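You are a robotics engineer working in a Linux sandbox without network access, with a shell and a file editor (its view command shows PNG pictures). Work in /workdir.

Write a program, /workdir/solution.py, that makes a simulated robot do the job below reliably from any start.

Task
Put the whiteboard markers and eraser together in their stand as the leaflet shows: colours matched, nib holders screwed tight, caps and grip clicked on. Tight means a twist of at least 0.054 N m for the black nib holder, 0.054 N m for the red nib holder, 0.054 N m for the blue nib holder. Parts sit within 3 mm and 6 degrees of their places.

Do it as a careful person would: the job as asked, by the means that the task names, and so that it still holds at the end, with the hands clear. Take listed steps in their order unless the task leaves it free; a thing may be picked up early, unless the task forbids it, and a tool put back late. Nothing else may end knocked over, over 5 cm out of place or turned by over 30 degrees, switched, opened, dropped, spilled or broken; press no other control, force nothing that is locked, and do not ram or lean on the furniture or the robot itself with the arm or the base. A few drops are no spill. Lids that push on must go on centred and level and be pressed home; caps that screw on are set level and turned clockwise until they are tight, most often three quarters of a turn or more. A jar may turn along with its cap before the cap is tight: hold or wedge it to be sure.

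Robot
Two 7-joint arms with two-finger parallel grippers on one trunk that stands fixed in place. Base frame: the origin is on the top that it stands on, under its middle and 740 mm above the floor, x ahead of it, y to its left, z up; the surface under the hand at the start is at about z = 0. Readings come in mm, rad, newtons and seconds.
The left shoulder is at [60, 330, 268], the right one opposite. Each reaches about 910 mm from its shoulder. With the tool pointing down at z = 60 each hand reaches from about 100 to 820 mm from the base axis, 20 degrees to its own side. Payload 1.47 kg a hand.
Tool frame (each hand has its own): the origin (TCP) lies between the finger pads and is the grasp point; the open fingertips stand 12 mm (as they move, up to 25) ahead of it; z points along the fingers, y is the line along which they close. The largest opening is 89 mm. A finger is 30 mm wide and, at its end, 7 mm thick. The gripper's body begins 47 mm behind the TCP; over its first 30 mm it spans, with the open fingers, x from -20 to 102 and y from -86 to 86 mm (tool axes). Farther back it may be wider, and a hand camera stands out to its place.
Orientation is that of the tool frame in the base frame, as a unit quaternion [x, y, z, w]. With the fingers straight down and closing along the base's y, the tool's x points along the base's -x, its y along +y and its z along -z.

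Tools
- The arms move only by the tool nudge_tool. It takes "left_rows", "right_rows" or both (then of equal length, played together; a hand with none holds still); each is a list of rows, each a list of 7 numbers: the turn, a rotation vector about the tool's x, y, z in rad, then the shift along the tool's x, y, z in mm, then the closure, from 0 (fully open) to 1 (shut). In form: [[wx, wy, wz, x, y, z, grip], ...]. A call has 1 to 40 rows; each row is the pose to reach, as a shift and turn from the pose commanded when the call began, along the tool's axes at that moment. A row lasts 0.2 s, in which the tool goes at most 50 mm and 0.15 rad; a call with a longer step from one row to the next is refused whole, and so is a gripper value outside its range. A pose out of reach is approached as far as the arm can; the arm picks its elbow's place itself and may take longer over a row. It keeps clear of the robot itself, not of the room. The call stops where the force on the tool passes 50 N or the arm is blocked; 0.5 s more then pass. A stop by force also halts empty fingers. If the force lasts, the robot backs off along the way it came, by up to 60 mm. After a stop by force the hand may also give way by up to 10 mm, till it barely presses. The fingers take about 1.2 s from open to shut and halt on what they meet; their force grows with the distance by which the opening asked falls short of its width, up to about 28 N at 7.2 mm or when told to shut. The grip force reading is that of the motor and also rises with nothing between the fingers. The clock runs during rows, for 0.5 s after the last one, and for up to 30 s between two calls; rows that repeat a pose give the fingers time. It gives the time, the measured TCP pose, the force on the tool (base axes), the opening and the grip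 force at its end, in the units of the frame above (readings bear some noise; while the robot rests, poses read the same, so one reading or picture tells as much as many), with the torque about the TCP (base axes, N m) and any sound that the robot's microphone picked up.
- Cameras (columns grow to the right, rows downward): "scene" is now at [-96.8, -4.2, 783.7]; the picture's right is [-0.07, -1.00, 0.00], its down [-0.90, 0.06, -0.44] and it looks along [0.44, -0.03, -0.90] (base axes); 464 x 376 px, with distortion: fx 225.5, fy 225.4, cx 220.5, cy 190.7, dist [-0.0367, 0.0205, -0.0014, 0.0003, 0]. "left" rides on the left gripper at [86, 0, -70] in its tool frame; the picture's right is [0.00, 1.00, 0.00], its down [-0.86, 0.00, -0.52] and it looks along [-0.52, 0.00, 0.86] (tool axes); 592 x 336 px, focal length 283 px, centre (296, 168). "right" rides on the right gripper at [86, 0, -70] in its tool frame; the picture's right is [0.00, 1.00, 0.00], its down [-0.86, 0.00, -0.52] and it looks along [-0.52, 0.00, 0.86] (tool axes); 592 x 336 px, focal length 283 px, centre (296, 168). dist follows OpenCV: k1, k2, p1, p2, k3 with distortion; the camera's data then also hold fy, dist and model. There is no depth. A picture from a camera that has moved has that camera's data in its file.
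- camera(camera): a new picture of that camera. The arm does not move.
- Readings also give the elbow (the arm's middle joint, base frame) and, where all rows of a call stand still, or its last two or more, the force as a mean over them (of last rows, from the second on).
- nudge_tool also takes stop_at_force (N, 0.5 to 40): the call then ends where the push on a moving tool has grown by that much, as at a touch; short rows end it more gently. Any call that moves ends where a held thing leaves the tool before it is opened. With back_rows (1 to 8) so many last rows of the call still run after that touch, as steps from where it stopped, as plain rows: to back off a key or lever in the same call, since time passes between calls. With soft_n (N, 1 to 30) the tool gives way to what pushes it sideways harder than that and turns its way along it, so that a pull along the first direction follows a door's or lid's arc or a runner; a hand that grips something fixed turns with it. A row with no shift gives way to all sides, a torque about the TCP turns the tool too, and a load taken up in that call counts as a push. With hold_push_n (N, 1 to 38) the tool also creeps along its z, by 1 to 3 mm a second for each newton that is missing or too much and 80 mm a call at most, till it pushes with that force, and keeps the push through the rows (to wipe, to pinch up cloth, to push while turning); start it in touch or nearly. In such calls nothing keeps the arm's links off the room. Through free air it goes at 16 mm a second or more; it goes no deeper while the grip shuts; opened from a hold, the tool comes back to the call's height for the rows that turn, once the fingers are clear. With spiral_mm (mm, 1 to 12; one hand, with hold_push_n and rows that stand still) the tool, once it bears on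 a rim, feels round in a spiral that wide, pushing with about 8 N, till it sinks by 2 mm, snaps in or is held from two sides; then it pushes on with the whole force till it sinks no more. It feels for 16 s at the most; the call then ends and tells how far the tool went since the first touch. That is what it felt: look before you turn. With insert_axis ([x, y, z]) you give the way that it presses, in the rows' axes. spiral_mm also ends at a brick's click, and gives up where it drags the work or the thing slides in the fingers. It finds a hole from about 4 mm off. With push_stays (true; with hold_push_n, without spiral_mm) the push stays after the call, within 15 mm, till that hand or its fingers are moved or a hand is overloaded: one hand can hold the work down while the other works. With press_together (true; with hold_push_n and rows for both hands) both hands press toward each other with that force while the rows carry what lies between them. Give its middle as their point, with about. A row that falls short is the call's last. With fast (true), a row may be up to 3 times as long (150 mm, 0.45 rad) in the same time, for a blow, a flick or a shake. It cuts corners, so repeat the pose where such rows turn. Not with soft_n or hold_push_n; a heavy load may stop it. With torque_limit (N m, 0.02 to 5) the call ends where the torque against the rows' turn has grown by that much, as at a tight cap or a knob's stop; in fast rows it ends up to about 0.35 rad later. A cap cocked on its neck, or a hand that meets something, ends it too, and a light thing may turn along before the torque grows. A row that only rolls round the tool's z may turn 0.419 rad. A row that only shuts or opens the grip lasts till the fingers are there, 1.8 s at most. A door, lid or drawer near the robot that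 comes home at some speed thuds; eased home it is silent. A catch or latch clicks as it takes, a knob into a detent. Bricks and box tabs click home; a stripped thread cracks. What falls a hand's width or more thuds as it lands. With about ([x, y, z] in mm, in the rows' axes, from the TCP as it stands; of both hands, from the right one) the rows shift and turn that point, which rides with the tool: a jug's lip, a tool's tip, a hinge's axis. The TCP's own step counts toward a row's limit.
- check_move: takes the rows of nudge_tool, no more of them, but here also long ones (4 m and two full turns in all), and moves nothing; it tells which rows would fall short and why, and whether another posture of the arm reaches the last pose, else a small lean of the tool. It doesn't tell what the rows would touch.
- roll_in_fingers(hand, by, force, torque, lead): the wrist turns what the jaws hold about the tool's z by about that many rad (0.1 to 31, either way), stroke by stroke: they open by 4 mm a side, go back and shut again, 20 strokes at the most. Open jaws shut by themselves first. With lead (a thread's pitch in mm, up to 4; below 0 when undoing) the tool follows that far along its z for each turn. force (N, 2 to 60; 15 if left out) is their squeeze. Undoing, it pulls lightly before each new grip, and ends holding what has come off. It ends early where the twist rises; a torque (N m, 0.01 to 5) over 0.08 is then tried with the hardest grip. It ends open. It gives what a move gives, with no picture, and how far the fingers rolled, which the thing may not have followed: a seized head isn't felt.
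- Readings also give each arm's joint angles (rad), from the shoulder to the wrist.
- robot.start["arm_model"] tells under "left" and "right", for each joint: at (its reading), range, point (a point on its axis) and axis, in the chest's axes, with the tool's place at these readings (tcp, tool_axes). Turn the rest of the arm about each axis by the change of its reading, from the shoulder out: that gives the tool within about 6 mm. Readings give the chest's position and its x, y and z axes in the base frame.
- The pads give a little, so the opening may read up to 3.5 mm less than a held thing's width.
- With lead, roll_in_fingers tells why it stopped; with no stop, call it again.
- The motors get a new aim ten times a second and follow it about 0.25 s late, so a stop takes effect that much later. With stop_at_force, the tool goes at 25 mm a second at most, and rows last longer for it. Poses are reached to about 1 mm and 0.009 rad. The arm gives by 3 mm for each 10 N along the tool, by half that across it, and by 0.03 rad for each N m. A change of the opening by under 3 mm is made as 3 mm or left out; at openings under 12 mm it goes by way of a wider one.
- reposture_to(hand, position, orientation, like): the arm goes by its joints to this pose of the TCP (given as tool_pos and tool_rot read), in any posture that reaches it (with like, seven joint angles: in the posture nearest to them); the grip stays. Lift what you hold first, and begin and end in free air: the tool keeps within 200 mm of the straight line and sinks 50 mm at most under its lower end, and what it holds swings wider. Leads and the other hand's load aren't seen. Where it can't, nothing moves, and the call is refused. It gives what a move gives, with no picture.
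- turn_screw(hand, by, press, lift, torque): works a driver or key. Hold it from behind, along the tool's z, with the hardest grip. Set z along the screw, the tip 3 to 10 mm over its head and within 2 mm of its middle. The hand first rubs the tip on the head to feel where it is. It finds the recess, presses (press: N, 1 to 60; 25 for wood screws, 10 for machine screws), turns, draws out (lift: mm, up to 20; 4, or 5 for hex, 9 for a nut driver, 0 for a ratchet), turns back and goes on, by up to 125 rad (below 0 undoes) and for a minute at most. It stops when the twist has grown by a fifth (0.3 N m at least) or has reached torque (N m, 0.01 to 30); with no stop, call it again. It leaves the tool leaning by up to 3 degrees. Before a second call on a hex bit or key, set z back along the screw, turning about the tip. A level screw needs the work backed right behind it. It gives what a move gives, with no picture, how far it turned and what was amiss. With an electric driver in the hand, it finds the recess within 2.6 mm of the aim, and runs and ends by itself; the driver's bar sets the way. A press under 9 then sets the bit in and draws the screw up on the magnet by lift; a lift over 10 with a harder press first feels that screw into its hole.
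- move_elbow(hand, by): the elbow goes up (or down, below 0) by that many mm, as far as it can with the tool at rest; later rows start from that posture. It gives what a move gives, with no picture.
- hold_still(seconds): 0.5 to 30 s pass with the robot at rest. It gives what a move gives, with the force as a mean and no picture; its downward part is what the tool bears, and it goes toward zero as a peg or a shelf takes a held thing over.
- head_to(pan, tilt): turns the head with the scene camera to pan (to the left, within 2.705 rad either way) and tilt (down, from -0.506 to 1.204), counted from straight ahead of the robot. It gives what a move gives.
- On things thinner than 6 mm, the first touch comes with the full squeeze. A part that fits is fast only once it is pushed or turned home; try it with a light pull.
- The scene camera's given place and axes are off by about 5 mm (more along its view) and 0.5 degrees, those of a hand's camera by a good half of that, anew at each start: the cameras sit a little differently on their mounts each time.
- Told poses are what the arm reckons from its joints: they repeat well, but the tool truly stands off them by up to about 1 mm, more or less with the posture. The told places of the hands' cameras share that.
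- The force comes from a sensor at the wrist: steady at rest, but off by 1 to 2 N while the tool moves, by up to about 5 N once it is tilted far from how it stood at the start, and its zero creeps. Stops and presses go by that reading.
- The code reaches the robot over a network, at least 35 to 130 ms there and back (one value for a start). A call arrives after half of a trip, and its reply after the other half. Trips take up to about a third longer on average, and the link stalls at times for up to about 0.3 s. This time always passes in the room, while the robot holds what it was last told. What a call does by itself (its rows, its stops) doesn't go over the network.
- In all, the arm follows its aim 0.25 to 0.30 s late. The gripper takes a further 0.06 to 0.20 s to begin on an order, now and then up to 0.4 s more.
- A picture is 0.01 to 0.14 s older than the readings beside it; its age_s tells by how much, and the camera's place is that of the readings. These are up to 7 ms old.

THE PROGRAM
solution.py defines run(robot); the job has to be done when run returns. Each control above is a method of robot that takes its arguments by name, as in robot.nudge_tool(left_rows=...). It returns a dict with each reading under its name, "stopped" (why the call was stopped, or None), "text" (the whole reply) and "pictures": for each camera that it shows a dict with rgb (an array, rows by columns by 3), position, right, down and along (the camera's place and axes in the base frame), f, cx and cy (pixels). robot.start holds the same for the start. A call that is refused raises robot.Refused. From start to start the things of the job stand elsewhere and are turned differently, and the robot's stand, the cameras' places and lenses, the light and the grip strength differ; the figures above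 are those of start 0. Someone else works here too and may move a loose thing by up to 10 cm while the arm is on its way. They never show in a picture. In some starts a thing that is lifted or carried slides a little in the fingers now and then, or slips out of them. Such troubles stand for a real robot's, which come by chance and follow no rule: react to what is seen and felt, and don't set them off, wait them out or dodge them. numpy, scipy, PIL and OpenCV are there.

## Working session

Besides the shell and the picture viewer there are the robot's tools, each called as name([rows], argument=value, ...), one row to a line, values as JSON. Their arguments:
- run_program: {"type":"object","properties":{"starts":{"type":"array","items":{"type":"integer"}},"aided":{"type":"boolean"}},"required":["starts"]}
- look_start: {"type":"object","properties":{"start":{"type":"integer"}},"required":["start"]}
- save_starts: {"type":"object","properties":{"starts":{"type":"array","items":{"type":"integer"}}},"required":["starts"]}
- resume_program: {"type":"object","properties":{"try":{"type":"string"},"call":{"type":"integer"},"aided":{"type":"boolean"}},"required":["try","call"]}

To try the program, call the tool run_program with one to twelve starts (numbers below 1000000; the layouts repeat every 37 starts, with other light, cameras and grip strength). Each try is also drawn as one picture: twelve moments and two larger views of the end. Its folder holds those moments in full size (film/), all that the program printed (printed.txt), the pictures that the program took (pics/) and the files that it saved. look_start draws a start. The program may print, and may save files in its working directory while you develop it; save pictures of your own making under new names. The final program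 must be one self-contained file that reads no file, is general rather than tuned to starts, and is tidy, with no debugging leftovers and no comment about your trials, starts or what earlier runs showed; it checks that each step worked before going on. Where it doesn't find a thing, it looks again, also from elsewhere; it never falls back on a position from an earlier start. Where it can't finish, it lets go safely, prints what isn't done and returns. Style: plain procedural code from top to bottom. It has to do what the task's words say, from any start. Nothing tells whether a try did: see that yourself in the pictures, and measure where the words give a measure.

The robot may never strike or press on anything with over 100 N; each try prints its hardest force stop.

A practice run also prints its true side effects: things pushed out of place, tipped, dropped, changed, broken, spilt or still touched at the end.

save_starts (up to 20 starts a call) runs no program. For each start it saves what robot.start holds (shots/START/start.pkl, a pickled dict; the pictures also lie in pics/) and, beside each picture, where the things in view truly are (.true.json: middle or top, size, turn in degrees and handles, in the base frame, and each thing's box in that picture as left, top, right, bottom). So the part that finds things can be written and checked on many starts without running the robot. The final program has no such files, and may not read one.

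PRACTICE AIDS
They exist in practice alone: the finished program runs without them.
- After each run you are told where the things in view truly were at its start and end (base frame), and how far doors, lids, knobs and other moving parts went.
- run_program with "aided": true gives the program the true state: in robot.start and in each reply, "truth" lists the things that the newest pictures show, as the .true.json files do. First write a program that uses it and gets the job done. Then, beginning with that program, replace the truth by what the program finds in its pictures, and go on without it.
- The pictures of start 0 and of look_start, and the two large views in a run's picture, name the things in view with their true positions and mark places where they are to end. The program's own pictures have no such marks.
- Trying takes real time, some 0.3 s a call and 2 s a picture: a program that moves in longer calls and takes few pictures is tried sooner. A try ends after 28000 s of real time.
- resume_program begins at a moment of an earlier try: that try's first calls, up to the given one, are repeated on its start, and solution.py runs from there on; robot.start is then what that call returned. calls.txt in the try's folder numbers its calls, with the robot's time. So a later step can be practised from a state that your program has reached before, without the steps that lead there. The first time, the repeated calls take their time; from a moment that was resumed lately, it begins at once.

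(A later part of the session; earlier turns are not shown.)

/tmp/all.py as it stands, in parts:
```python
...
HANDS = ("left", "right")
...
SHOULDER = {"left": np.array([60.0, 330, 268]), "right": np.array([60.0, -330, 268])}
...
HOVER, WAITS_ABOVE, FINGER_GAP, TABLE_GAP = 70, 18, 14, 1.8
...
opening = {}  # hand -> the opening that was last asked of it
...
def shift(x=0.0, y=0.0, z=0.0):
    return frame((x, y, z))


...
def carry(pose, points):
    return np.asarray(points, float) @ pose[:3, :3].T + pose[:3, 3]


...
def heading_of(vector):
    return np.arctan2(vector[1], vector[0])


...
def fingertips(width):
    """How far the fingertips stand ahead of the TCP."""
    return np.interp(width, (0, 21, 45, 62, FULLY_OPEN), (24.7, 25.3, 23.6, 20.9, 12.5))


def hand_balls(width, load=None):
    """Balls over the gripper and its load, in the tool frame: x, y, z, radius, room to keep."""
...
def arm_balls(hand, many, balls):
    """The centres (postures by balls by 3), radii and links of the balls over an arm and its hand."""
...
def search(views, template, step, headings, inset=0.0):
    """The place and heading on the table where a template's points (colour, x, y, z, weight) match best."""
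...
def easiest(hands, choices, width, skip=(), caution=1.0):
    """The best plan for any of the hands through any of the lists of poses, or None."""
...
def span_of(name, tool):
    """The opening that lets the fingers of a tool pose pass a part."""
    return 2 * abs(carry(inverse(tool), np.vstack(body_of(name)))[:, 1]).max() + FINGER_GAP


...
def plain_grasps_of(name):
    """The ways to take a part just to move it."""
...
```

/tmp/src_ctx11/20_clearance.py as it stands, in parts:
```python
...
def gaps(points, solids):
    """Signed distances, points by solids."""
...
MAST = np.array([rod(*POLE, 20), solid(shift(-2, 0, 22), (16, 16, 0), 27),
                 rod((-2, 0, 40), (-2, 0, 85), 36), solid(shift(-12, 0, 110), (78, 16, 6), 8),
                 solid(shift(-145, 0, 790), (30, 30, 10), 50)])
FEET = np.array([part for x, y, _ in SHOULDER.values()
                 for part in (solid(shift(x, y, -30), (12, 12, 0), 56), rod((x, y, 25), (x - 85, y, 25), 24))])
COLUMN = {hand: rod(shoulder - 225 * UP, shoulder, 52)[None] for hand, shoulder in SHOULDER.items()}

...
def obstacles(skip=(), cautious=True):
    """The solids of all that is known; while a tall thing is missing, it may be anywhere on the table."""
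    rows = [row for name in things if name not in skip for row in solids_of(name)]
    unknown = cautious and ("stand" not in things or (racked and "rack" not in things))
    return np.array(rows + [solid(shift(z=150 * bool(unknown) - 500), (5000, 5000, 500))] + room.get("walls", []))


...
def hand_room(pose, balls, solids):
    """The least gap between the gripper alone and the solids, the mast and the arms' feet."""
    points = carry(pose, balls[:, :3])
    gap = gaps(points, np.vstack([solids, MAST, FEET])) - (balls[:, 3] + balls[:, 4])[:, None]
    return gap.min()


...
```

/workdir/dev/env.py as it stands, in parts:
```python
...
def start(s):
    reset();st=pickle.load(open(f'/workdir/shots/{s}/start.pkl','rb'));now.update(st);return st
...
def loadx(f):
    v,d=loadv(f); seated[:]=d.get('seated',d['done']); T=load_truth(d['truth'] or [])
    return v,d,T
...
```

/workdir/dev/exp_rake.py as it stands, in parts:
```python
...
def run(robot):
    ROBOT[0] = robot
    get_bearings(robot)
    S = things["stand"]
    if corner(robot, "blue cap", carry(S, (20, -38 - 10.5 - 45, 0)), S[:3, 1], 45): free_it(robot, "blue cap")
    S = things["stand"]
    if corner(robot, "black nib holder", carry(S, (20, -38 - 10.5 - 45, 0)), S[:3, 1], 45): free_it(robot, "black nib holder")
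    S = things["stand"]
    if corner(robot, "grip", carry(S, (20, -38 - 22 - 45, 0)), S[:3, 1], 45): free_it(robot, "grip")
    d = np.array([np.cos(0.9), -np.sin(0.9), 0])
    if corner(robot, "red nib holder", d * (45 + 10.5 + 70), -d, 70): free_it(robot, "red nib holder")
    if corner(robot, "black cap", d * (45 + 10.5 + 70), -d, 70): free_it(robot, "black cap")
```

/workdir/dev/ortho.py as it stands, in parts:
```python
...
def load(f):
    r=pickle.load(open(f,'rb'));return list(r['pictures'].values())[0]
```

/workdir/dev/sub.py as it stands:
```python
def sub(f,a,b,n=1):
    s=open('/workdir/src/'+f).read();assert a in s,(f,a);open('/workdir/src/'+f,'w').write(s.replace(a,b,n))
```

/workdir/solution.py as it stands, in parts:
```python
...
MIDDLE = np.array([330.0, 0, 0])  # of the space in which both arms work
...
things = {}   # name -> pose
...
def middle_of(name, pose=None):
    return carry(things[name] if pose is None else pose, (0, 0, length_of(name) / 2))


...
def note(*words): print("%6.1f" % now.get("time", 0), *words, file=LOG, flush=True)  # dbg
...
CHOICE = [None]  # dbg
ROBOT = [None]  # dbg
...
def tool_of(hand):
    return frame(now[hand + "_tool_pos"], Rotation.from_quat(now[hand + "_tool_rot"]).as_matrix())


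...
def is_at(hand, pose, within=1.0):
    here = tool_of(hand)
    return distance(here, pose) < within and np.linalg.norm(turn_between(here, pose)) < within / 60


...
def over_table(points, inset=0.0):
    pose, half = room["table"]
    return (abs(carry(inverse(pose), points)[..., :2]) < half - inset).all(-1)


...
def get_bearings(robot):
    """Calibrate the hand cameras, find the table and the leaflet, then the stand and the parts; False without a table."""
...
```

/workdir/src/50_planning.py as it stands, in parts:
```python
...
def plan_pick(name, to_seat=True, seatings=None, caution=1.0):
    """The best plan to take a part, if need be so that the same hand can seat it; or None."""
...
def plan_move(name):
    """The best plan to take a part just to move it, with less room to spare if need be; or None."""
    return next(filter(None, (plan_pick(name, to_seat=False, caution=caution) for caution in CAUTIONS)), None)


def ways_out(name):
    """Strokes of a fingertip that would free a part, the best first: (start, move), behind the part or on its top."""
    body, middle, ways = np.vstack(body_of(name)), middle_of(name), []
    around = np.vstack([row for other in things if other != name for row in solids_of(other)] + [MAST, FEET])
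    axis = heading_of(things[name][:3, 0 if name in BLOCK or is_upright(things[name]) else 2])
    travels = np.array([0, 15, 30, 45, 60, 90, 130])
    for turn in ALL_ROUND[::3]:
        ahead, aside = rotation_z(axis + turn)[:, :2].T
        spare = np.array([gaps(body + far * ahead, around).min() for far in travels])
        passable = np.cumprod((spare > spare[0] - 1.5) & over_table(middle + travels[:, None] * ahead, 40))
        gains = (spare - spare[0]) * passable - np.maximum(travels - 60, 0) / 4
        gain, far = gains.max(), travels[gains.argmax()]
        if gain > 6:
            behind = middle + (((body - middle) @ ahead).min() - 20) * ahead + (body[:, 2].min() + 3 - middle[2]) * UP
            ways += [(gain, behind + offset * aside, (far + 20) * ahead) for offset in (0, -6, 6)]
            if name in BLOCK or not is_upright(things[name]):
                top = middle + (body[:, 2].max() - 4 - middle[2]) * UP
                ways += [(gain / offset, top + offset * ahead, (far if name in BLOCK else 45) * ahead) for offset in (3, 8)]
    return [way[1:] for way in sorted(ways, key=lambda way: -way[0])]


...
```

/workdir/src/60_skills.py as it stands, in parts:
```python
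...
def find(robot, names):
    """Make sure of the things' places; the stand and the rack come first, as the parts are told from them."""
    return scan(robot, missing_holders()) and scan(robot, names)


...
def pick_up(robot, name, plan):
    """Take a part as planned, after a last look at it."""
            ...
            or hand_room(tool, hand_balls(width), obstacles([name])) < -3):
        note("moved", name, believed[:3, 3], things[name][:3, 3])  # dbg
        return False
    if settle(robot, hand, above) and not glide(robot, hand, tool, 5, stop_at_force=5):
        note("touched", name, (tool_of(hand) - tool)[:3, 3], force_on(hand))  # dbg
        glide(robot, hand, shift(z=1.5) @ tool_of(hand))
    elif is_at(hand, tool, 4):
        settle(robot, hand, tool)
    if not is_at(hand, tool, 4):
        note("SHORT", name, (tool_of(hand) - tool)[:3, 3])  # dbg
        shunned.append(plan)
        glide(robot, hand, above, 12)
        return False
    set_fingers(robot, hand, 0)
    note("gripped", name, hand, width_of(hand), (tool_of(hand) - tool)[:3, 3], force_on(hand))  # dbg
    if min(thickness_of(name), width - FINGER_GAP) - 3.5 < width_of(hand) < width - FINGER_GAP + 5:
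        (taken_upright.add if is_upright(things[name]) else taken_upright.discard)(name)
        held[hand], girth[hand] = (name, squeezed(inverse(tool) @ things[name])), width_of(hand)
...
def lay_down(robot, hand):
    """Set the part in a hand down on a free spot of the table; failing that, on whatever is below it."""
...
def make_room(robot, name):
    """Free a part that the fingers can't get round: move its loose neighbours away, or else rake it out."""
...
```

```bash
cd /workdir; cat > /tmp/a.py <<'E'
exec(open('/workdir/dev/env.py').read())
import os,collections
def pairs(hand,q,width):
    balls=hand_balls(width); centres,radii,links=arm_balls(hand,q[None],balls)
    coarse, radii = (links < 7) | (radii > 12), radii + 6 * (radii < 15)
    first, second = np.nonzero((links[:, None] - links[None] >= 3) & (coarse | (np.arange(len(links)) % 3 == 0))[:, None])
    between = np.linalg.norm(centres[:, first] - centres[:, second], axis=2)[0] - radii[first] - radii[second]+18*((links[first] == 7) & (links[second] == 4))
    k=between.argmin(); return between[k],int(links[first[k]]),int(links[second[k]]),int(first[k]),int(second[k])
seen=set()
for r in sorted(glob.glob('/workdir/runs/0[3-5]*_start*')):
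    f=r+'/log.txt'
    if not os.path.exists(f): continue
    for l in open(f):
        m=re.search(r'off the way (\w+) None \[([^\]]*)\] \[([^\]]*)\]',l)
        if m:
            q=np.array(m.group(2).split(),float); h=np.array(m.group(3).split(),float); key=(r,m.group(2))
            if key in seen: continue
            seen.add(key)
            print(r[-13:],l[:6],m.group(1),'refused %.0f'%pairs(m.group(1),q,40)[0],pairs(m.group(1),q,40)[1:],'q4 %.2f'%q[3],'| was at %.0f'%pairs(m.group(1),h,40)[0],pairs(m.group(1),h,40)[1:])
E
python3 /tmp/a.py | tail -70
```

```text
/046_start346  855.7 right refused 97 (7, 4, 31, 23) q4 2.65 | was at 94 (7, 4, 31, 23)
/046_start346  858.5 right refused 100 (7, 4, 31, 23) q4 2.65 | was at 96 (7, 4, 31, 23)
/046_start346  864.2 right refused 98 (7, 4, 31, 23) q4 2.63 | was at 97 (7, 4, 31, 23)
/046_start346  867.4 right refused 101 (7, 4, 31, 23) q4 2.65 | was at 97 (7, 4, 31, 23)
/046_start346  868.8 right refused 101 (7, 4, 32, 23) q4 2.65 | was at 99 (7, 4, 31, 23)
/046_start346 1353.9 right refused 88 (4, 1, 19, 8) q4 2.77 | was at 40 (4, 1, 19, 8)
/046_start346 1357.3 right refused 98 (7, 4, 31, 23) q4 2.78 | was at 77 (4, 1, 19, 8)
/046_start346 1357.3 right refused 96 (4, 1, 19, 8) q4 2.78 | was at 77 (4, 1, 19, 8)
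/046_start346 1357.3 right refused 79 (4, 1, 19, 8) q4 2.59 | was at 77 (4, 1, 19, 8)
/046_start346 1363.1 right refused 66 (4, 1, 19, 8) q4 2.75 | was at 70 (4, 1, 19, 8)
/046_start346 1363.1 right refused 68 (4, 1, 19, 8) q4 2.75 | was at 70 (4, 1, 19, 8)
/046_start363  194.6 right refused 101 (7, 4, 31, 23) q4 0.78 | was at 94 (7, 4, 31, 23)
/046_start363 1125.9 right refused 94 (7, 4, 31, 23) q4 2.34 | was at 100 (7, 4, 31, 23)
/046_start367  648.5 right refused 23 (7, 0, 54, 1) q4 2.74 | was at 73 (7, 0, 54, 0)
/046_start367  666.7 right refused 22 (7, 0, 39, 1) q4 2.85 | was at 62 (7, 0, 39, 0)
/046_start367  686.9 right refused 27 (7, 0, 42, 1) q4 2.98 | was at 65 (7, 0, 45, 2)
/046_start367  735.2 right refused 64 (7, 1, 63, 6) q4 2.43 | was at 96 (7, 4, 31, 23)
/049_start371  499.5 right refused 94 (7, 4, 32, 23) q4 2.44 | was at 94 (7, 4, 32, 23)
/050_start335  237.9 left refused 99 (7, 4, 32, 23) q4 2.58 | was at 96 (7, 4, 32, 23)
/050_start335  237.9 left refused 98 (7, 4, 32, 23) q4 2.30 | was at 96 (7, 4, 32, 23)
/050_start335  237.9 left refused 97 (7, 4, 32, 23) q4 2.21 | was at 96 (7, 4, 32, 23)
/050_start335  237.9 left refused 96 (7, 4, 32, 23) q4 2.59 | was at 96 (7, 4, 32, 23)
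/050_start335  237.9 left refused 96 (7, 4, 32, 23) q4 2.30 | was at 96 (7, 4, 32, 23)
/050_start335  237.9 left refused 96 (7, 4, 32, 23) q4 2.21 | was at 96 (7, 4, 32, 23)
/050_start335  237.9 left refused 99 (7, 4, 32, 23) q4 2.59 | was at 96 (7, 4, 32, 23)
/050_start335  237.9 left refused 97 (7, 4, 32, 23) q4 2.31 | was at 96 (7, 4, 32, 23)
/050_start335  237.9 left refused 97 (7, 4, 32, 23) q4 2.21 | was at 96 (7, 4, 32, 23)
/050_start335  368.0 right refused 96 (7, 4, 32, 23) q4 1.28 | was at 96 (7, 4, 32, 23)
/050_start419   34.3 left refused 95 (7, 4, 31, 23) q4 2.11 | was at 96 (7, 4, 31, 23)
/050_start421  723.9 right refused 97 (7, 4, 31, 23) q4 2.07 | was at 96 (7, 4, 31, 23)
/050_start425  610.5 right refused 95 (7, 4, 32, 23) q4 0.23 | was at 96 (7, 4, 32, 23)
/050_start425  739.8 left refused 95 (7, 4, 31, 23) q4 1.59 | was at 96 (7, 4, 31, 23)
/050_start425  743.0 left refused 99 (7, 4, 31, 23) q4 2.20 | was at 97 (7, 4, 31, 23)
/050_start425  743.0 left refused 96 (7, 4, 31, 23) q4 2.06 | was at 97 (7, 4, 31, 23)
/050_start425  754.7 left refused 99 (7, 4, 32, 23) q4 2.40 | was at 98 (7, 4, 32, 23)
/050_start425  774.0 left refused 81 (7, 0, 52, 4) q4 2.90 | was at 95 (7, 4, 32, 23)
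/050_start425  799.9 left refused 98 (7, 4, 31, 23) q4 2.18 | was at 95 (7, 4, 31, 23)
/050_start425  804.8 left refused 100 (7, 4, 32, 23) q4 2.55 | was at 101 (7, 4, 34, 23)
/050_start425 1436.0 left refused 95 (7, 4, 31, 23) q4 1.70 | was at 99 (7, 4, 31, 23)
/050_start425 1526.8 left refused 101 (7, 4, 34, 23) q4 2.40 | was at 92 (4, 1, 19, 8)
/050_start426   33.2 left refused 96 (7, 4, 32, 23) q4 1.31 | was at 98 (7, 4, 32, 23)
/050_start426  179.0 left refused 99 (7, 4, 32, 23) q4 1.98 | was at 99 (7, 4, 32, 23)
/050_start426  264.0 right refused 101 (7, 4, 31, 23) q4 2.56 | was at 97 (7, 4, 32, 23)
/050_start426  264.0 right refused 101 (7, 4, 34, 23) q4 2.61 | was at 97 (7, 4, 32, 23)
/051_start425  268.0 right refused 95 (7, 4, 32, 23) q4 2.42 | was at 92 (4, 1, 19, 8)
/051_start440  407.6 right refused 96 (7, 4, 31, 23) q4 2.15 | was at 96 (7, 4, 31, 23)
/051_start440  445.9 right refused 94 (7, 4, 31, 23) q4 1.87 | was at 94 (7, 4, 31, 23)
/051_start442  547.5 right refused 3 (7, 0, 54, 0) q4 2.84 | was at 75 (7, 1, 36, 6)
/051_start442  580.4 right refused 12 (7, 0, 57, 1) q4 2.94 | was at 89 (7, 0, 68, 5)
/051_start442  601.6 right refused 13 (7, 0, 54, 1) q4 2.94 | was at 38 (7, 1, 57, 6)
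/051_start442  618.5 right refused 12 (7, 0, 39, 0) q4 2.73 | was at 28 (7, 1, 52, 6)
/051_start442  620.0 right refused 20 (7, 0, 39, 1) q4 2.74 | was at 28 (7, 0, 39, 1)
/051_start442  726.8 right refused 17 (7, 0, 54, 0) q4 2.94 | was at 57 (7, 1, 33, 6)
/051_start442  955.7 right refused 15 (7, 0, 39, 0) q4 2.95 | was at 42 (7, 1, 52, 6)
/051_start442  988.8 right refused 14 (7, 0, 57, 1) q4 2.93 | was at 98 (7, 4, 32, 23)
/051_start442  991.2 right refused 24 (7, 0, 39, 1) q4 2.85 | was at 37 (7, 0, 39, 1)
/051_start442 1059.7 right refused 21 (7, 0, 54, 0) q4 2.95 | was at 53 (7, 0, 57, 1)
/051_start442 1061.0 right refused 32 (7, 0, 54, 0) q4 2.94 | was at 41 (7, 0, 57, 1)
/051_start442 1113.5 right refused 13 (7, 0, 54, 1) q4 2.87 | was at 70 (7, 1, 68, 6)
/051_start442 1133.8 right refused 75 (7, 4, 31, 20) q4 0.78 | was at 35 (7, 3, 63, 16)
/051_start442 1186.2 right refused 95 (7, 4, 32, 23) q4 1.52 | was at 100 (7, 4, 32, 23)
/051_start442 1190.7 right refused 13 (7, 0, 39, 0) q4 2.72 | was at 101 (7, 4, 32, 23)
/051_start442 1593.1 right refused 14 (7, 0, 54, 1) q4 2.93 | was at 48 (7, 1, 52, 6)
/051_start442 1615.0 right refused 85 (7, 4, 32, 20) q4 2.31 | was at 94 (7, 4, 32, 23)
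/051_start442 1620.9 right refused 101 (7, 4, 32, 23) q4 2.25 | was at 76 (7, 4, 34, 20)
/051_start442 1671.3 right refused 5 (7, 0, 54, 0) q4 2.78 | was at 69 (7, 1, 36, 6)
/051_start442 1752.2 right refused 18 (7, 0, 54, 0) q4 2.95 | was at 58 (7, 0, 57, 2)
/051_start442 1801.1 right refused 7 (7, 0, 39, 1) q4 2.79 | was at 61 (7, 0, 39, 4)
/051_start442 1824.0 right refused 45 (7, 4, 34, 20) q4 1.59 | was at 85 (7, 4, 32, 20)
/051_start445 1149.1 left refused 99 (7, 4, 31, 23) q4 0.63 | was at 99 (7, 4, 32, 23)
```

```bash
cd /workdir; cat > /tmp/a.py <<'E'
exec(open('/workdir/dev/env.py').read())
from scipy.optimize import least_squares
out=pickle.load(open('/workdir/runs/052_start31/guard.pkl','rb'))
D=[]
for hand,a,b,w,q,t in out:
    m=re.search(r'fall short: row (\d+).*?\(row \d+: ([^;]*);',t,re.S)
    tip=carry(b,(0,0,fingertips(w))); c=np.array(min(((60,330),(60,-330),(-2,0)),key=lambda c:np.linalg.norm(tip[:2]-c)))
    if c[1]==0 or (m and 'body' not in m.group(2)) or abs(a[2,2])>.99: continue
    k=int(m.group(1))-1 if m else None
    if k is not None and k<3: continue
    step=np.linalg.norm((b-a)[:3,3])/36
    p=a.copy(); p[:3,3]=a[:3,3]+(b-a)[:3,3]*((k-3.8/step) if k else 36-3/step)/36
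    B=hand_balls(w); P=carry(p,B[:,:3])-[*c,0]; P[:,1]*=-np.sign(c[1])
    D.append((k is not None,P,B[:,3],(hand,w,round(heading_of(tip[:2]-c),1),round(np.arccos(-a[2,2]),1),round(tip[2]))))
def room(x,P,r):
    G=np.reshape(x,(-1,5)); o=[]
    for xm,hl,R,z0,z1 in G:
        ac=np.hypot(np.maximum(abs(P[:,0]-xm)-hl,0),P[:,1])-R; up=np.maximum(z0-P[:,2],P[:,2]-z1)
        o.append((np.maximum(ac,up)-r).min())
    return min(o)
def res(x): return np.array([room(x,P,r) if hit else min(room(x,P,r),0) for hit,P,r,_ in D])
x0=[-7,25,66,28,88, 4,4,64,88,300]
for x in (x0,least_squares(res,x0,loss='soft_l1',f_scale=2,diff_step=.02).x):
    r=res(x); print(np.round(x,1),len(r),'rms %.1f'%np.sqrt((r**2).mean()),np.percentile(r,[0,2,10,50,90,98,100]).round(1))
for e,d in sorted(zip(r,[d[3]+(d[0],) for d in D]))[:8]+sorted(zip(r,[d[3]+(d[0],) for d in D]))[-14:]: print('%.1f'%e,[str(v) for v in d])
E
python3 /tmp/a.py
```

```text
[ -7  25  66  28  88   4   4  64  88 300] 402 rms 2.5 [-8.7 -7.2 -3.3  0.   2.5  3.4  8.9]
[ -6.2  23.4  67.2  31.5  88.2   0.4   6.6  63.3  88.  300. ] 402 rms 2.3 [-9.6 -7.3 -2.9  0.   2.1  3.4  4.9]
-9.6 ['left', '0', '-1.6', '0.7', '7', 'True']
-9.6 ['right', '0', '-1.6', '0.7', '7', 'True']
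-8.0 ['left', '0', '0.8', '0.7', '7', 'True']
-8.0 ['right', '0', '0.8', '0.7', '7', 'True']
-8.0 ['left', '0', '-0.8', '0.7', '7', 'True']
-8.0 ['right', '0', '-0.8', '0.7', '7', 'True']
-7.8 ['right', '0', '-1.6', '0.4', '8', 'True']
-7.3 ['left', '0', '0.8', '1.6', '220', 'True']
3.1 ['right', '0', '-1.2', '1.6', '110', 'True']
3.1 ['right', '0', '-1.2', '1.6', '160', 'True']
3.1 ['right', '0', '-0.4', '1.6', '110', 'True']
3.1 ['right', '0', '-0.4', '1.6', '160', 'True']
3.2 ['left', '35', '1.6', '0.7', '20', 'True']
3.4 ['right', '70', '2.4', '0.7', '27', 'True']
3.5 ['left', '0', '-1.6', '1.6', '220', 'True']
3.5 ['right', '0', '1.6', '1.6', '220', 'True']
3.6 ['left', '70', '1.6', '0.4', '17', 'True']
4.0 ['right', '70', '2.4', '1.0', '34', 'True']
4.7 ['right', '0', '-0.8', '1.6', '110', 'True']
4.7 ['right', '0', '-0.8', '1.6', '160', 'True']
4.9 ['right', '0', '2.4', '1.6', '110', 'True']
4.9 ['right', '0', '2.4', '1.6', '160', 'True']
```

```bash
cd /workdir; cat dev/t_plan.py; nproc; cat > /tmp/e.py <<'E'
exec(open('/workdir/dev/sub.py').read())
sub('20_clearance.py','''COLUMN = {hand:''','''# The robot keeps its hands out of these zones round an arm's base: middle and half length in x, radius, lower and upper end.
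GUARDED = np.array([(-6, 24, 66, 31, 88), (0, 7, 62, 88, 300)])
COLUMN = {hand:''')
sub('20_clearance.py','''    """The least gap between the gripper alone and the solids, the mast and the arms' feet."""
    points = carry(pose, balls[:, :3])
    gap = gaps(points, np.vstack([solids, MAST, FEET])) - (balls[:, 3] + balls[:, 4])[:, None]
    return gap.min()''','''    """The least gap between the gripper alone and the solids, the mast and the arms' bases."""
    points = carry(pose, balls[:, :3])
    gap = gaps(points, np.vstack([solids, MAST, FEET])) - (balls[:, 3] + balls[:, 4])[:, None]
    (x, y, z), (middle, half, radius, low, high) = points.T[..., None], GUARDED.T
    across = np.hypot(np.maximum(abs(x - SHOULDER["left"][0] - middle) - half, 0), abs(y) - SHOULDER["left"][1]) - radius
    return min(gap.min(), (np.maximum(across, np.maximum(low - z, z - high)) - balls[:, 3:4]).min())''')
E
cp -r src /tmp/src_ctx12; python3 /tmp/e.py; cat > /tmp/a.py <<'E'
exec(open('/workdir/dev/env.py').read())
for f in ('v028','v033'):
  v,d,T=loadx('/workdir/runs/051_start442/%s.pkl'%f); name='red nib holder'; print(f)
  for h in HANDS: opening[h]=88
  for k,(pen,tools) in enumerate(plain_grasps_of(name)):
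   for tool in tools:
    w=span_of(name,tool); hr=hand_room(tool,hand_balls(w),obstacles([name]))
    if hr<=0: continue
    res=[]
    for hand in HANDS:
      for caution in (1,.45):
        r=[easiest([hand],[c],w,[name],caution) for c in ([shift(z=HOVER)@tool,tool],[tool@shift(z=-HOVER),tool])]
        res.append('/'.join('%.1f'%(p[0]) if p else '-' for p in r))
    if any(r!='-/-' for r in res): print('%.2f'%pen,tool[:3,2].round(2),'cam',tool[2,0].round(2),'w %.0f room %.0f'%(w,hr),'above %.0f'%hand_room(shift(z=HOVER)@tool,hand_balls(w),obstacles([name])),res)
E
python3 /tmp/a.py
```

```text
exec(open('/workdir/dev/env.py').read())
R=pickle.load(open('/workdir/dev/rooms.pkl','rb'))
ORDER=[c+' '+k for k in PROFILE for c in COLOURS]+['pad','grip']
def setup(s):
    st=start(s);things.update(load_truth(layout(s).values()));things.setdefault('leaflet',R[s][0]);room.update(R[s][1])
    if 'rack' not in things:
        b=things['black barrel'];things['rack']=shift(z=-5)@b@shift(0,28)
    racked[:]=ORDER[:6]
    for h in HANDS: now[h+'_joint angles']=rest_postures(h)[0];opening[h]=88
if __name__=='__main__':
  for s in eval(sys.argv[1]):
    setup(s);out=[];t=time.time()
    for n in ORDER:
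        if n not in things: things[n]=seat_of(n);continue
        p=plan_pick(n)
        if p:
            if p[0]>3: out.append('%s:%s%.1f/%.1f'%(n,p[1][0],CHOICE[0][0],CHOICE[0][1]+CHOICE[0][2]))
        else:
            p=plan_pick(n,False);c=CHOICE[0]
            if p:
                held[p[1]]=n,inverse(p[3][1])@things.pop(n);t1=time.time();q=plan_laying(p[1]);held.clear()
                out.append('*%s(move %s %.1f %.1f -> %s %.0fs)'%(n,p[1][0],c[0],c[1],q and round(q[0],1),time.time()-t1))
            else: out.append('**%s(NOPICK)'%n)
        things[n]=seat_of(n)
        if kind_of(n)=='nib holder':
            p=plan_strokes(n)
            if not p or len(p[3])<9: out.append('[NOSCREW %s]'%bool(p))
        if kind_of(n) in('cap','grip'):
            p=plan_press(n)
            if not p or p[3][0][2,2]>-.99: out.append('[NOPRESS %s]'%bool(p))
    print(s,' '.join(out),'%.0fs'%(time.time()-t),flush=True)
2
v028
4.50 [ 0.17 -0.54 -0.83] cam -0.56 w 80 room 1 above 6 ['1.1/-', '0.6/0.8', '0.9/-', '0.7/0.8']
4.62 [ 0.2  -0.63 -0.75] cam -0.66 w 80 room 2 above 8 ['1.0/-', '0.7/-', '0.7/-', '0.6/-']
4.80 [-0.18 -0.76 -0.62] cam 0.78 w 80 room 4 above 8 ['-/-', '2.0/1.9', '-/1.3', '-/1.0']
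v033
```

```bash
cd /workdir; python3 dev/t_rake.py "[('051_start442/v028','red nib holder'),('051_start442/v033','red nib holder')]"; (python3 dev/t_plan.py "[1,3,8,11,12,13,17]" > /tmp/p1.txt 2>&1 &) ; python3 dev/t_plan.py "[30,34,35,36,0,15]" > /tmp/p2.txt 2>&1; sleep 20; cat /tmp/p1.txt /tmp/p2.txt
```

```text
051_start442/v028 red nib holder [  30. -242.   15.] [ 0.97  0.04 -0.26] 25 (np.float64(2.0), 'right', array([-33.,  30.,   0.]), array([  57., -229.,   47.])) move True 2s
051_start442/v033 red nib holder [  32. -265.   15.] [ 0.21  0.94 -0.26] 20 (np.float64(1.3), 'left', array([-78.,  18.,   0.]), array([  79., -238.,   29.])) move False 3s
1 *black nib holder(move l 0.0 0.6 -> 1.7 3s) [NOSCREW True] *red nib holder(move l 0.6 0.7 -> 2.0 2s) [NOSCREW True] *black cap(move r 0.3 0.6 -> 1.6 2s) *red cap(move l 0.8 0.8 -> 1.7 2s) *blue cap(move l 0.3 0.8 -> 1.6 2s) 32s
3 [NOSCREW True] *red nib holder(move l 0.0 0.5 -> 1.6 2s) *black cap(move r 0.0 0.6 -> 1.5 1s) 28s
8 blue barrel:l2.5/1.0 *blue nib holder(move l 0.0 0.7 -> 1.5 2s) black cap:r0.6/3.9 17s
11 grip:r0.5/3.1 21s
12  23s
13 *blue nib holder(move l 0.0 1.4 -> 1.7 3s) *red cap(move l 0.3 0.7 -> 1.6 2s) *blue cap(move r 0.9 1.0 -> 1.9 2s) 26s
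30 pad:r0.5/3.0 23s
34 *blue nib holder(move r 0.8 0.5 -> 1.6 2s) black cap:r1.0/2.3 *red cap(move r 2.4 1.1 -> 1.8 1s) 27s
35 *red nib holder(move r 4.8 1.2 -> 2.0 2s) *red cap(move r 0.3 0.5 -> 1.5 1s) 21s
36 red nib holder:r0.2/3.1 red cap:r1.0/2.6 20s
0 *blue nib holder(move r 0.0 0.6 -> 1.8 3s) 22s
15 *black nib holder(move r 0.0 0.6 -> 1.6 3s) *blue cap(move l 0.3 0.6 -> 1.6 2s) 27s
```

View /workdir/view/a.png

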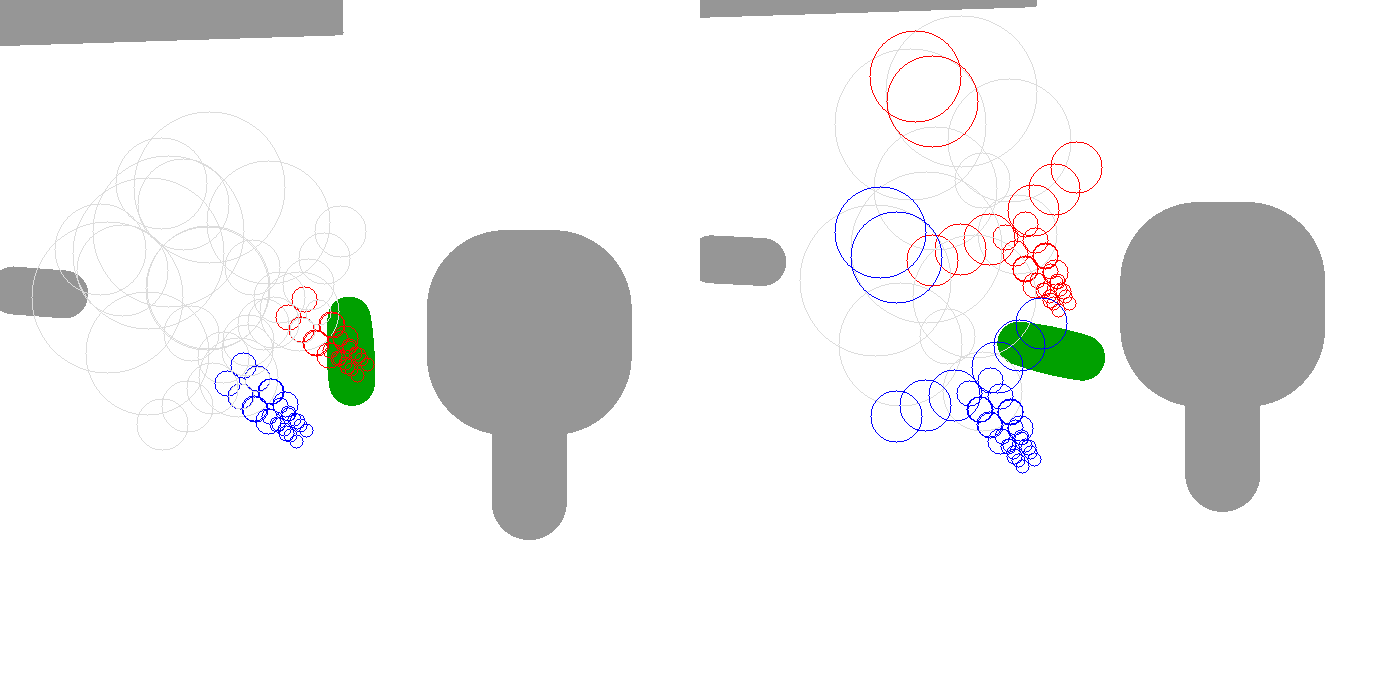

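```bash
cd /workdir; cat > /tmp/e.py <<'E'
exec(open('/workdir/dev/sub.py').read())
sub('50_planning.py','''        passable = np.cumprod((spare > spare[0] - 1.5) & over_table(middle + travels[:, None] * ahead, 40))''','''        safe = over_table(middle + travels[:, None] * ahead, 70) | (ahead @ (MIDDLE - middle) > 0)
        passable = np.cumprod((spare > spare[0] - 1.5) & safe)''')
sub('60_skills.py','''    if not is_at(hand, tool, 4):
        note("SHORT"''','''    if not is_at(hand, tool, 4) or np.linalg.norm((tool_of(hand) - tool)[:2, 3]) > 2.5:
        note("SHORT"''')
E
python3 /tmp/e.py; grep -h "gripped" runs/05[01]_*/log.txt | python3 -c "
import sys,re,numpy as np
v=np.array([[float(x) for x in re.search(r'\[([^\]]*)\]',l).group(1).split()] for l in sys.stdin]); d=np.hypot(v[:,0],v[:,1]); print(len(d),np.sort(d)[-10:].round(1))"
cat > dev/exp_nook.py <<'E'

def run(robot):
    ROBOT[0] = robot
    get_bearings(robot)
    name = "red nib holder"
    misses = 0
    rake_first = int(abs(robot.start["left_tool_pos"][0]) * 10) % 2
    note("RAKE FIRST", rake_first)
    for k in range(8):
        if not find(robot, [name]): break
        plan = plan_pick(name)
        if plan and plan[0] < 3.2:
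            note("FREE", k); break
        plan = plan_move(name)
        note("plan", name, plan and plan[1], CHOICE[0], middle_of(name), things[name][:3, 2])
        if not plan or misses == 3 or rake_first and plan[0] > 4.5:
            make_room(robot, name); misses = 0
        elif not pick_up(robot, name, plan):
            misses += 1
        else:
            lay_down(robot, plan[1])
E
dev/build.sh; cat dev/exp_nook.py >> solution.py
```

```text
315 [1.  1.  1.  1.  1.  1.2 1.4 1.5 2.1 3.5]
2319 solution.py
```

run_program(starts=[442,479,516,553,590,627], aided=true)

```text
start 442: the program ran to its end; ended at 190 s after 113 calls; force stops 0; side effects: none; picture: runs/053_start442/film.png
truly, at the start (base frame, mm): marker stand middle [252.0, -91.0, 18.0], turned -93.0 degrees; black marker barrel middle [312.0, 390.0, 48.0], turned -121.0 degrees; black ink cartridge middle [332.0, 315.0, 49.0], turned -121.0 degrees; red marker barrel middle [284.0, 343.0, 48.0], turned -121.0 degrees; red ink cartridge middle [388.0, 409.0, 49.0], turned -121.0 degrees; blue marker barrel middle [340.0, 438.0, 48.0], turned -121.0 degrees; blue ink cartridge middle [360.0, 362.0, 49.0], turned -121.0 degrees; felt pad middle [422.0, -103.0, 9.0], turned -114.0 degrees; black nib holder middle [463.0, -256.0, 9.0], turned 2.0 degrees; black marker cap middle [80.0, -86.0, 11.0], turned 87.0 degrees; red nib holder middle [51.0, -242.0, 9.0], turned 4.0 degrees; red marker cap middle [110.0, 47.0, 11.0], turned 58.0 degrees; blue nib holder middle [326.0, -338.0, 9.0], turned 93.0 degrees; blue marker cap middle [162.0, 86.0, 11.0], turned -114.0 degrees; eraser grip middle [419.0, 83.0, 10.0], turned 112.0 degrees; refill rack middle [336.0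, 376.0, 15.0], turned -121.0 degrees
truly, at the end (base frame, mm): marker stand middle [252.0, -91.0, 18.0], turned -93.0 degrees; black marker barrel middle [312.0, 390.0, 48.0], turned -121.0 degrees; black ink cartridge middle [332.0, 315.0, 49.0], turned -121.0 degrees; red marker barrel middle [284.0, 343.0, 48.0], turned -121.0 degrees; red ink cartridge middle [388.0, 409.0, 49.0], turned -121.0 degrees; blue marker barrel middle [340.0, 438.0, 48.0], turned -121.0 degrees; blue ink cartridge middle [360.0, 362.0, 49.0], turned -121.0 degrees; felt pad middle [422.0, -103.0, 9.0], turned -114.0 degrees; black marker cap middle [80.0, -86.0, 11.0], turned 87.0 degrees; red nib holder middle [51.0, -242.0, 9.0], turned 4.0 degrees; red marker cap middle [110.0, 47.0, 11.0], turned 58.0 degrees; blue nib holder middle [326.0, -338.0, 9.0], turned 93.0 degrees; blue marker cap middle [162.0, 86.0, 11.0], turned -114.0 degrees; eraser grip middle [419.0, 83.0, 10.0], turned 112.0 degrees

start 479: the program ran to its end; ended at 142 s after 91 calls; force stops 0; side effects: none; picture: runs/053_start479/film.png
truly, at the start (base frame, mm): marker stand middle [252.0, -91.0, 18.0], turned -93.0 degrees; black marker barrel middle [312.0, 390.0, 48.0], turned -121.0 degrees; black ink cartridge middle [332.0, 315.0, 49.0], turned -121.0 degrees; red marker barrel middle [284.0, 343.0, 48.0], turned -121.0 degrees; red ink cartridge middle [388.0, 409.0, 49.0], turned -121.0 degrees; blue marker barrel middle [340.0, 438.0, 48.0], turned -121.0 degrees; blue ink cartridge middle [360.0, 362.0, 49.0], turned -121.0 degrees; felt pad middle [422.0, -103.0, 9.0], turned -114.0 degrees; black nib holder middle [463.0, -256.0, 9.0], turned 2.0 degrees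; black marker cap middle [80.0, -86.0, 11.0], turned 87.0 degrees; red nib holder middle [51.0, -242.0, 9.0], turned 4.0 degrees; red marker cap middle [110.0, 47.0, 11.0], turned 58.0 degrees; blue nib holder middle [326.0, -338.0, 9.0], turned 93.0 degrees; blue marker cap middle [162.0, 86.0, 11.0], turned -114.0 degrees; eraser grip middle [419.0, 83.0, 10.0], turned 112.0 degrees; refill rack middle [336.0, 376.0, 15.0], turned -121.0 degrees
truly, at the end (base frame, mm): marker stand middle [252.0, -91.0, 18.0], turned -93.0 degrees; black marker barrel middle [312.0, 390.0, 48.0], turned -121.0 degrees; black ink cartridge middle [332.0, 315.0, 49.0], turned -121.0 degrees; red marker barrel middle [284.0, 343.0, 48.0], turned -121.0 degrees; red ink cartridge middle [388.0, 409.0, 49.0], turned -121.0 degrees; blue marker barrel middle [340.0, 438.0, 48.0], turned -121.0 degrees; blue ink cartridge middle [360.0, 362.0, 49.0], turned -121.0 degrees; black nib holder middle [463.0, -256.0, 9.0], turned 2.0 degrees; black marker cap middle [80.0, -86.0, 11.0], turned 87.0 degrees; red nib holder middle [53.0, -189.0, 9.0], turned 0.0 degrees; red marker cap middle [110.0, 47.0, 11.0], turned 58.0 degrees; blue nib holder middle [326.0, -338.0, 9.0], turned 93.0 degrees; blue marker cap middle [162.0, 86.0, 11.0], turned -114.0 degrees; eraser grip middle [419.0, 83.0, 10.0], turned 112.0 degrees

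start 516: the program ran to its end; ended at 438 s after 242 calls; force stops 0; side effects: none; picture: runs/053_start516/film.png
truly, at the start (base frame, mm): marker stand middle [252.0, -91.0, 18.0], turned -93.0 degrees; black marker barrel middle [312.0, 390.0, 48.0], turned -121.0 degrees; black ink cartridge middle [332.0, 315.0, 49.0], turned -121.0 degrees; red marker barrel middle [284.0, 343.0, 48.0], turned -121.0 degrees; red ink cartridge middle [388.0, 409.0, 49.0], turned -121.0 degrees; blue marker barrel middle [340.0, 438.0, 48.0], turned -121.0 degrees; blue ink cartridge middle [360.0, 362.0, 49.0], turned -121.0 degrees; felt pad middle [422.0, -103.0, 9.0], turned -114.0 degrees; black nib holder middle [463.0, -256.0, 9.0], turned 2.0 degrees; black marker cap middle [80.0, -86.0, 11.0], turned 87.0 degrees; red nib holder middle [51.0, -242.0, 9.0], turned 4.0 degrees; red marker cap middle [110.0, 47.0, 11.0], turned 58.0 degrees; blue nib holder middle [326.0, -338.0, 9.0], turned 93.0 degrees; blue marker cap middle [162.0, 86.0, 11.0], turned -114.0 degrees; eraser grip middle [419.0, 83.0, 10.0], turned 112.0 degrees; refill rack middle [336.0, 376.0, 15.0], turned -121.0 degrees
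truly, at the end (base frame, mm): marker stand middle [252.0, -91.0, 18.0], turned -93.0 degrees; black marker barrel middle [312.0, 390.0, 48.0], turned -121.0 degrees; black ink cartridge middle [332.0, 315.0, 49.0], turned -121.0 degrees; red marker barrel middle [284.0, 343.0, 48.0], turned -121.0 degrees; red ink cartridge middle [388.0, 409.0, 49.0], turned -121.0 degrees; blue marker barrel middle [340.0, 438.0, 48.0], turned -121.0 degrees; blue ink cartridge middle [360.0, 362.0, 49.0], turned -121.0 degrees; felt pad middle [422.0, -103.0, 9.0], turned -114.0 degrees; black marker cap middle [80.0, -86.0, 11.0], turned 87.0 degrees; red nib holder middle [51.0, -242.0, 9.0], turned 4.0 degrees; red marker cap middle [110.0, 47.0, 11.0], turned 58.0 degrees; blue nib holder middle [326.0, -338.0, 9.0], turned 93.0 degrees; blue marker cap middle [162.0, 86.0, 11.0], turned -114.0 degrees; eraser grip middle [419.0, 83.0, 10.0], turned 112.0 degrees

start 553: the program ran to its end; ended at 265 s after 143 calls; force stops 0; side effects: none; picture: runs/053_start553/film.png
truly, at the start (base frame, mm): marker stand middle [252.0, -91.0, 18.0], turned -93.0 degrees; black marker barrel middle [312.0, 390.0, 48.0], turned -121.0 degrees; black ink cartridge middle [332.0, 315.0, 49.0], turned -121.0 degrees; red marker barrel middle [284.0, 343.0, 48.0], turned -121.0 degrees; red ink cartridge middle [388.0, 409.0, 49.0], turned -121.0 degrees; blue marker barrel middle [340.0, 438.0, 48.0], turned -121.0 degrees; blue ink cartridge middle [360.0, 362.0, 49.0], turned -121.0 degrees; felt pad middle [422.0, -103.0, 9.0], turned -114.0 degrees; black nib holder middle [463.0, -256.0, 9.0], turned 2.0 degrees; black marker cap middle [80.0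, -86.0, 11.0], turned 87.0 degrees; red nib holder middle [51.0, -242.0, 9.0], turned 4.0 degrees; red marker cap middle [110.0, 47.0, 11.0], turned 58.0 degrees; blue nib holder middle [326.0, -338.0, 9.0], turned 93.0 degrees; blue marker cap middle [162.0, 86.0, 11.0], turned -114.0 degrees; eraser grip middle [419.0, 83.0, 10.0], turned 112.0 degrees; leaflet middle [635.0, -4.0, 133.0], turned -90.0 degrees
truly, at the end (base frame, mm): marker stand middle [252.0, -91.0, 18.0], turned -93.0 degrees; black marker barrel middle [312.0, 390.0, 48.0], turned -121.0 degrees; black ink cartridge middle [332.0, 315.0, 49.0], turned -121.0 degrees; red marker barrel middle [284.0, 343.0, 48.0], turned -121.0 degrees; red ink cartridge middle [388.0, 409.0, 49.0], turned -121.0 degrees; blue marker barrel middle [340.0, 438.0, 48.0], turned -121.0 degrees; blue ink cartridge middle [360.0, 362.0, 49.0], turned -121.0 degrees; felt pad middle [422.0, -103.0, 9.0], turned -114.0 degrees; black marker cap middle [80.0, -86.0, 11.0], turned 87.0 degrees; red nib holder middle [37.0, -246.0, 9.0], turned 38.0 degrees; red marker cap middle [110.0, 47.0, 11.0], turned 58.0 degrees; blue nib holder middle [326.0, -338.0, 9.0], turned 93.0 degrees; blue marker cap middle [162.0, 86.0, 11.0], turned -114.0 degrees; eraser grip middle [419.0, 83.0, 10.0], turned 112.0 degrees

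start 590: the program ran to its end; ended at 196 s after 109 calls; force stops 0; side effects: none; picture: runs/053_start590/film.png
truly, at the start (base frame, mm): marker stand middle [252.0, -91.0, 18.0], turned -93.0 degrees; black marker barrel middle [312.0, 390.0, 48.0], turned -121.0 degrees; black ink cartridge middle [332.0, 315.0, 49.0], turned -121.0 degrees; red marker barrel middle [284.0, 343.0, 48.0], turned -121.0 degrees; red ink cartridge middle [388.0, 409.0, 49.0], turned -121.0 degrees; blue marker barrel middle [340.0, 438.0, 48.0], turned -121.0 degrees; blue ink cartridge middle [360.0, 362.0, 49.0], turned -121.0 degrees; felt pad middle [422.0, -103.0, 9.0], turned -114.0 degrees; black nib holder middle [463.0, -256.0, 9.0], turned 2.0 degrees; black marker cap middle [80.0, -86.0, 11.0], turned 87.0 degrees; red nib holder middle [51.0, -242.0, 9.0], turned 4.0 degrees; red marker cap middle [110.0, 47.0, 11.0], turned 58.0 degrees; blue nib holder middle [326.0, -338.0, 9.0], turned 93.0 degrees; blue marker cap middle [162.0, 86.0, 11.0], turned -114.0 degrees; eraser grip middle [419.0, 83.0, 10.0], turned 112.0 degrees; leaflet middle [635.0, -4.0, 133.0], turned -90.0 degrees
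truly, at the end (base frame, mm): marker stand middle [252.0, -91.0, 18.0], turned -93.0 degrees; black marker barrel middle [312.0, 390.0, 48.0], turned -121.0 degrees; black ink cartridge middle [332.0, 315.0, 49.0], turned -121.0 degrees; red marker barrel middle [284.0, 343.0, 48.0], turned -121.0 degrees; red ink cartridge middle [388.0, 409.0, 49.0], turned -121.0 degrees; blue marker barrel middle [340.0, 438.0, 48.0], turned -121.0 degrees; blue ink cartridge middle [360.0, 362.0, 49.0], turned -121.0 degrees; felt pad middle [422.0, -103.0, 9.0], turned -114.0 degrees; black marker cap middle [80.0, -86.0, 11.0], turned 87.0 degrees; red nib holder middle [54.0, -191.0, 9.0], turned -17.0 degrees; red marker cap middle [110.0, 47.0, 11.0], turned 58.0 degrees; blue marker cap middle [162.0, 86.0, 11.0], turned -114.0 degrees; eraser grip middle [419.0, 83.0, 10.0], turned 112.0 degrees

start 627: the program ran to its end; ended at 311 s after 160 calls; force stops 0; side effects: none; picture: runs/053_start627/film.png
truly, at the start (base frame, mm): marker stand middle [252.0, -91.0, 18.0], turned -93.0 degrees; black marker barrel middle [312.0, 390.0, 48.0], turned -121.0 degrees; black ink cartridge middle [332.0, 315.0, 49.0], turned -121.0 degrees; red marker barrel middle [284.0, 343.0, 48.0], turned -121.0 degrees; red ink cartridge middle [388.0, 409.0, 49.0], turned -121.0 degrees; blue marker barrel middle [340.0, 438.0, 48.0], turned -121.0 degrees; blue ink cartridge middle [360.0, 362.0, 49.0], turned -121.0 degrees; felt pad middle [422.0, -103.0, 9.0], turned -114.0 degrees; black nib holder middle [463.0, -256.0, 9.0], turned 2.0 degrees; black marker cap middle [80.0, -86.0, 11.0], turned 87.0 degrees; red nib holder middle [51.0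, -242.0, 9.0], turned 4.0 degrees; red marker cap middle [110.0, 47.0, 11.0], turned 58.0 degrees; blue nib holder middle [326.0, -338.0, 9.0], turned 93.0 degrees; blue marker cap middle [162.0, 86.0, 11.0], turned -114.0 degrees; eraser grip middle [419.0, 83.0, 10.0], turned 112.0 degrees; leaflet middle [635.0, -4.0, 133.0], turned -90.0 degrees
truly, at the end (base frame, mm): marker stand middle [252.0, -91.0, 18.0], turned -93.0 degrees; black marker barrel middle [312.0, 390.0, 48.0], turned -121.0 degrees; black ink cartridge middle [332.0, 315.0, 49.0], turned -121.0 degrees; red marker barrel middle [284.0, 343.0, 48.0], turned -121.0 degrees; red ink cartridge middle [388.0, 409.0, 49.0], turned -121.0 degrees; blue marker barrel middle [340.0, 438.0, 48.0], turned -121.0 degrees; blue ink cartridge middle [360.0, 362.0, 49.0], turned -121.0 degrees; felt pad middle [422.0, -103.0, 9.0], turned -114.0 degrees; black marker cap middle [80.0, -86.0, 11.0], turned 87.0 degrees; red nib holder middle [35.0, -246.0, 9.0], turned 41.0 degrees; red marker cap middle [110.0, 47.0, 11.0], turned 58.0 degrees; blue nib holder middle [326.0, -338.0, 9.0], turned 93.0 degrees; blue marker cap middle [162.0, 86.0, 11.0], turned -114.0 degrees; eraser grip middle [419.0, 83.0, 10.0], turned 112.0 degrees
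```

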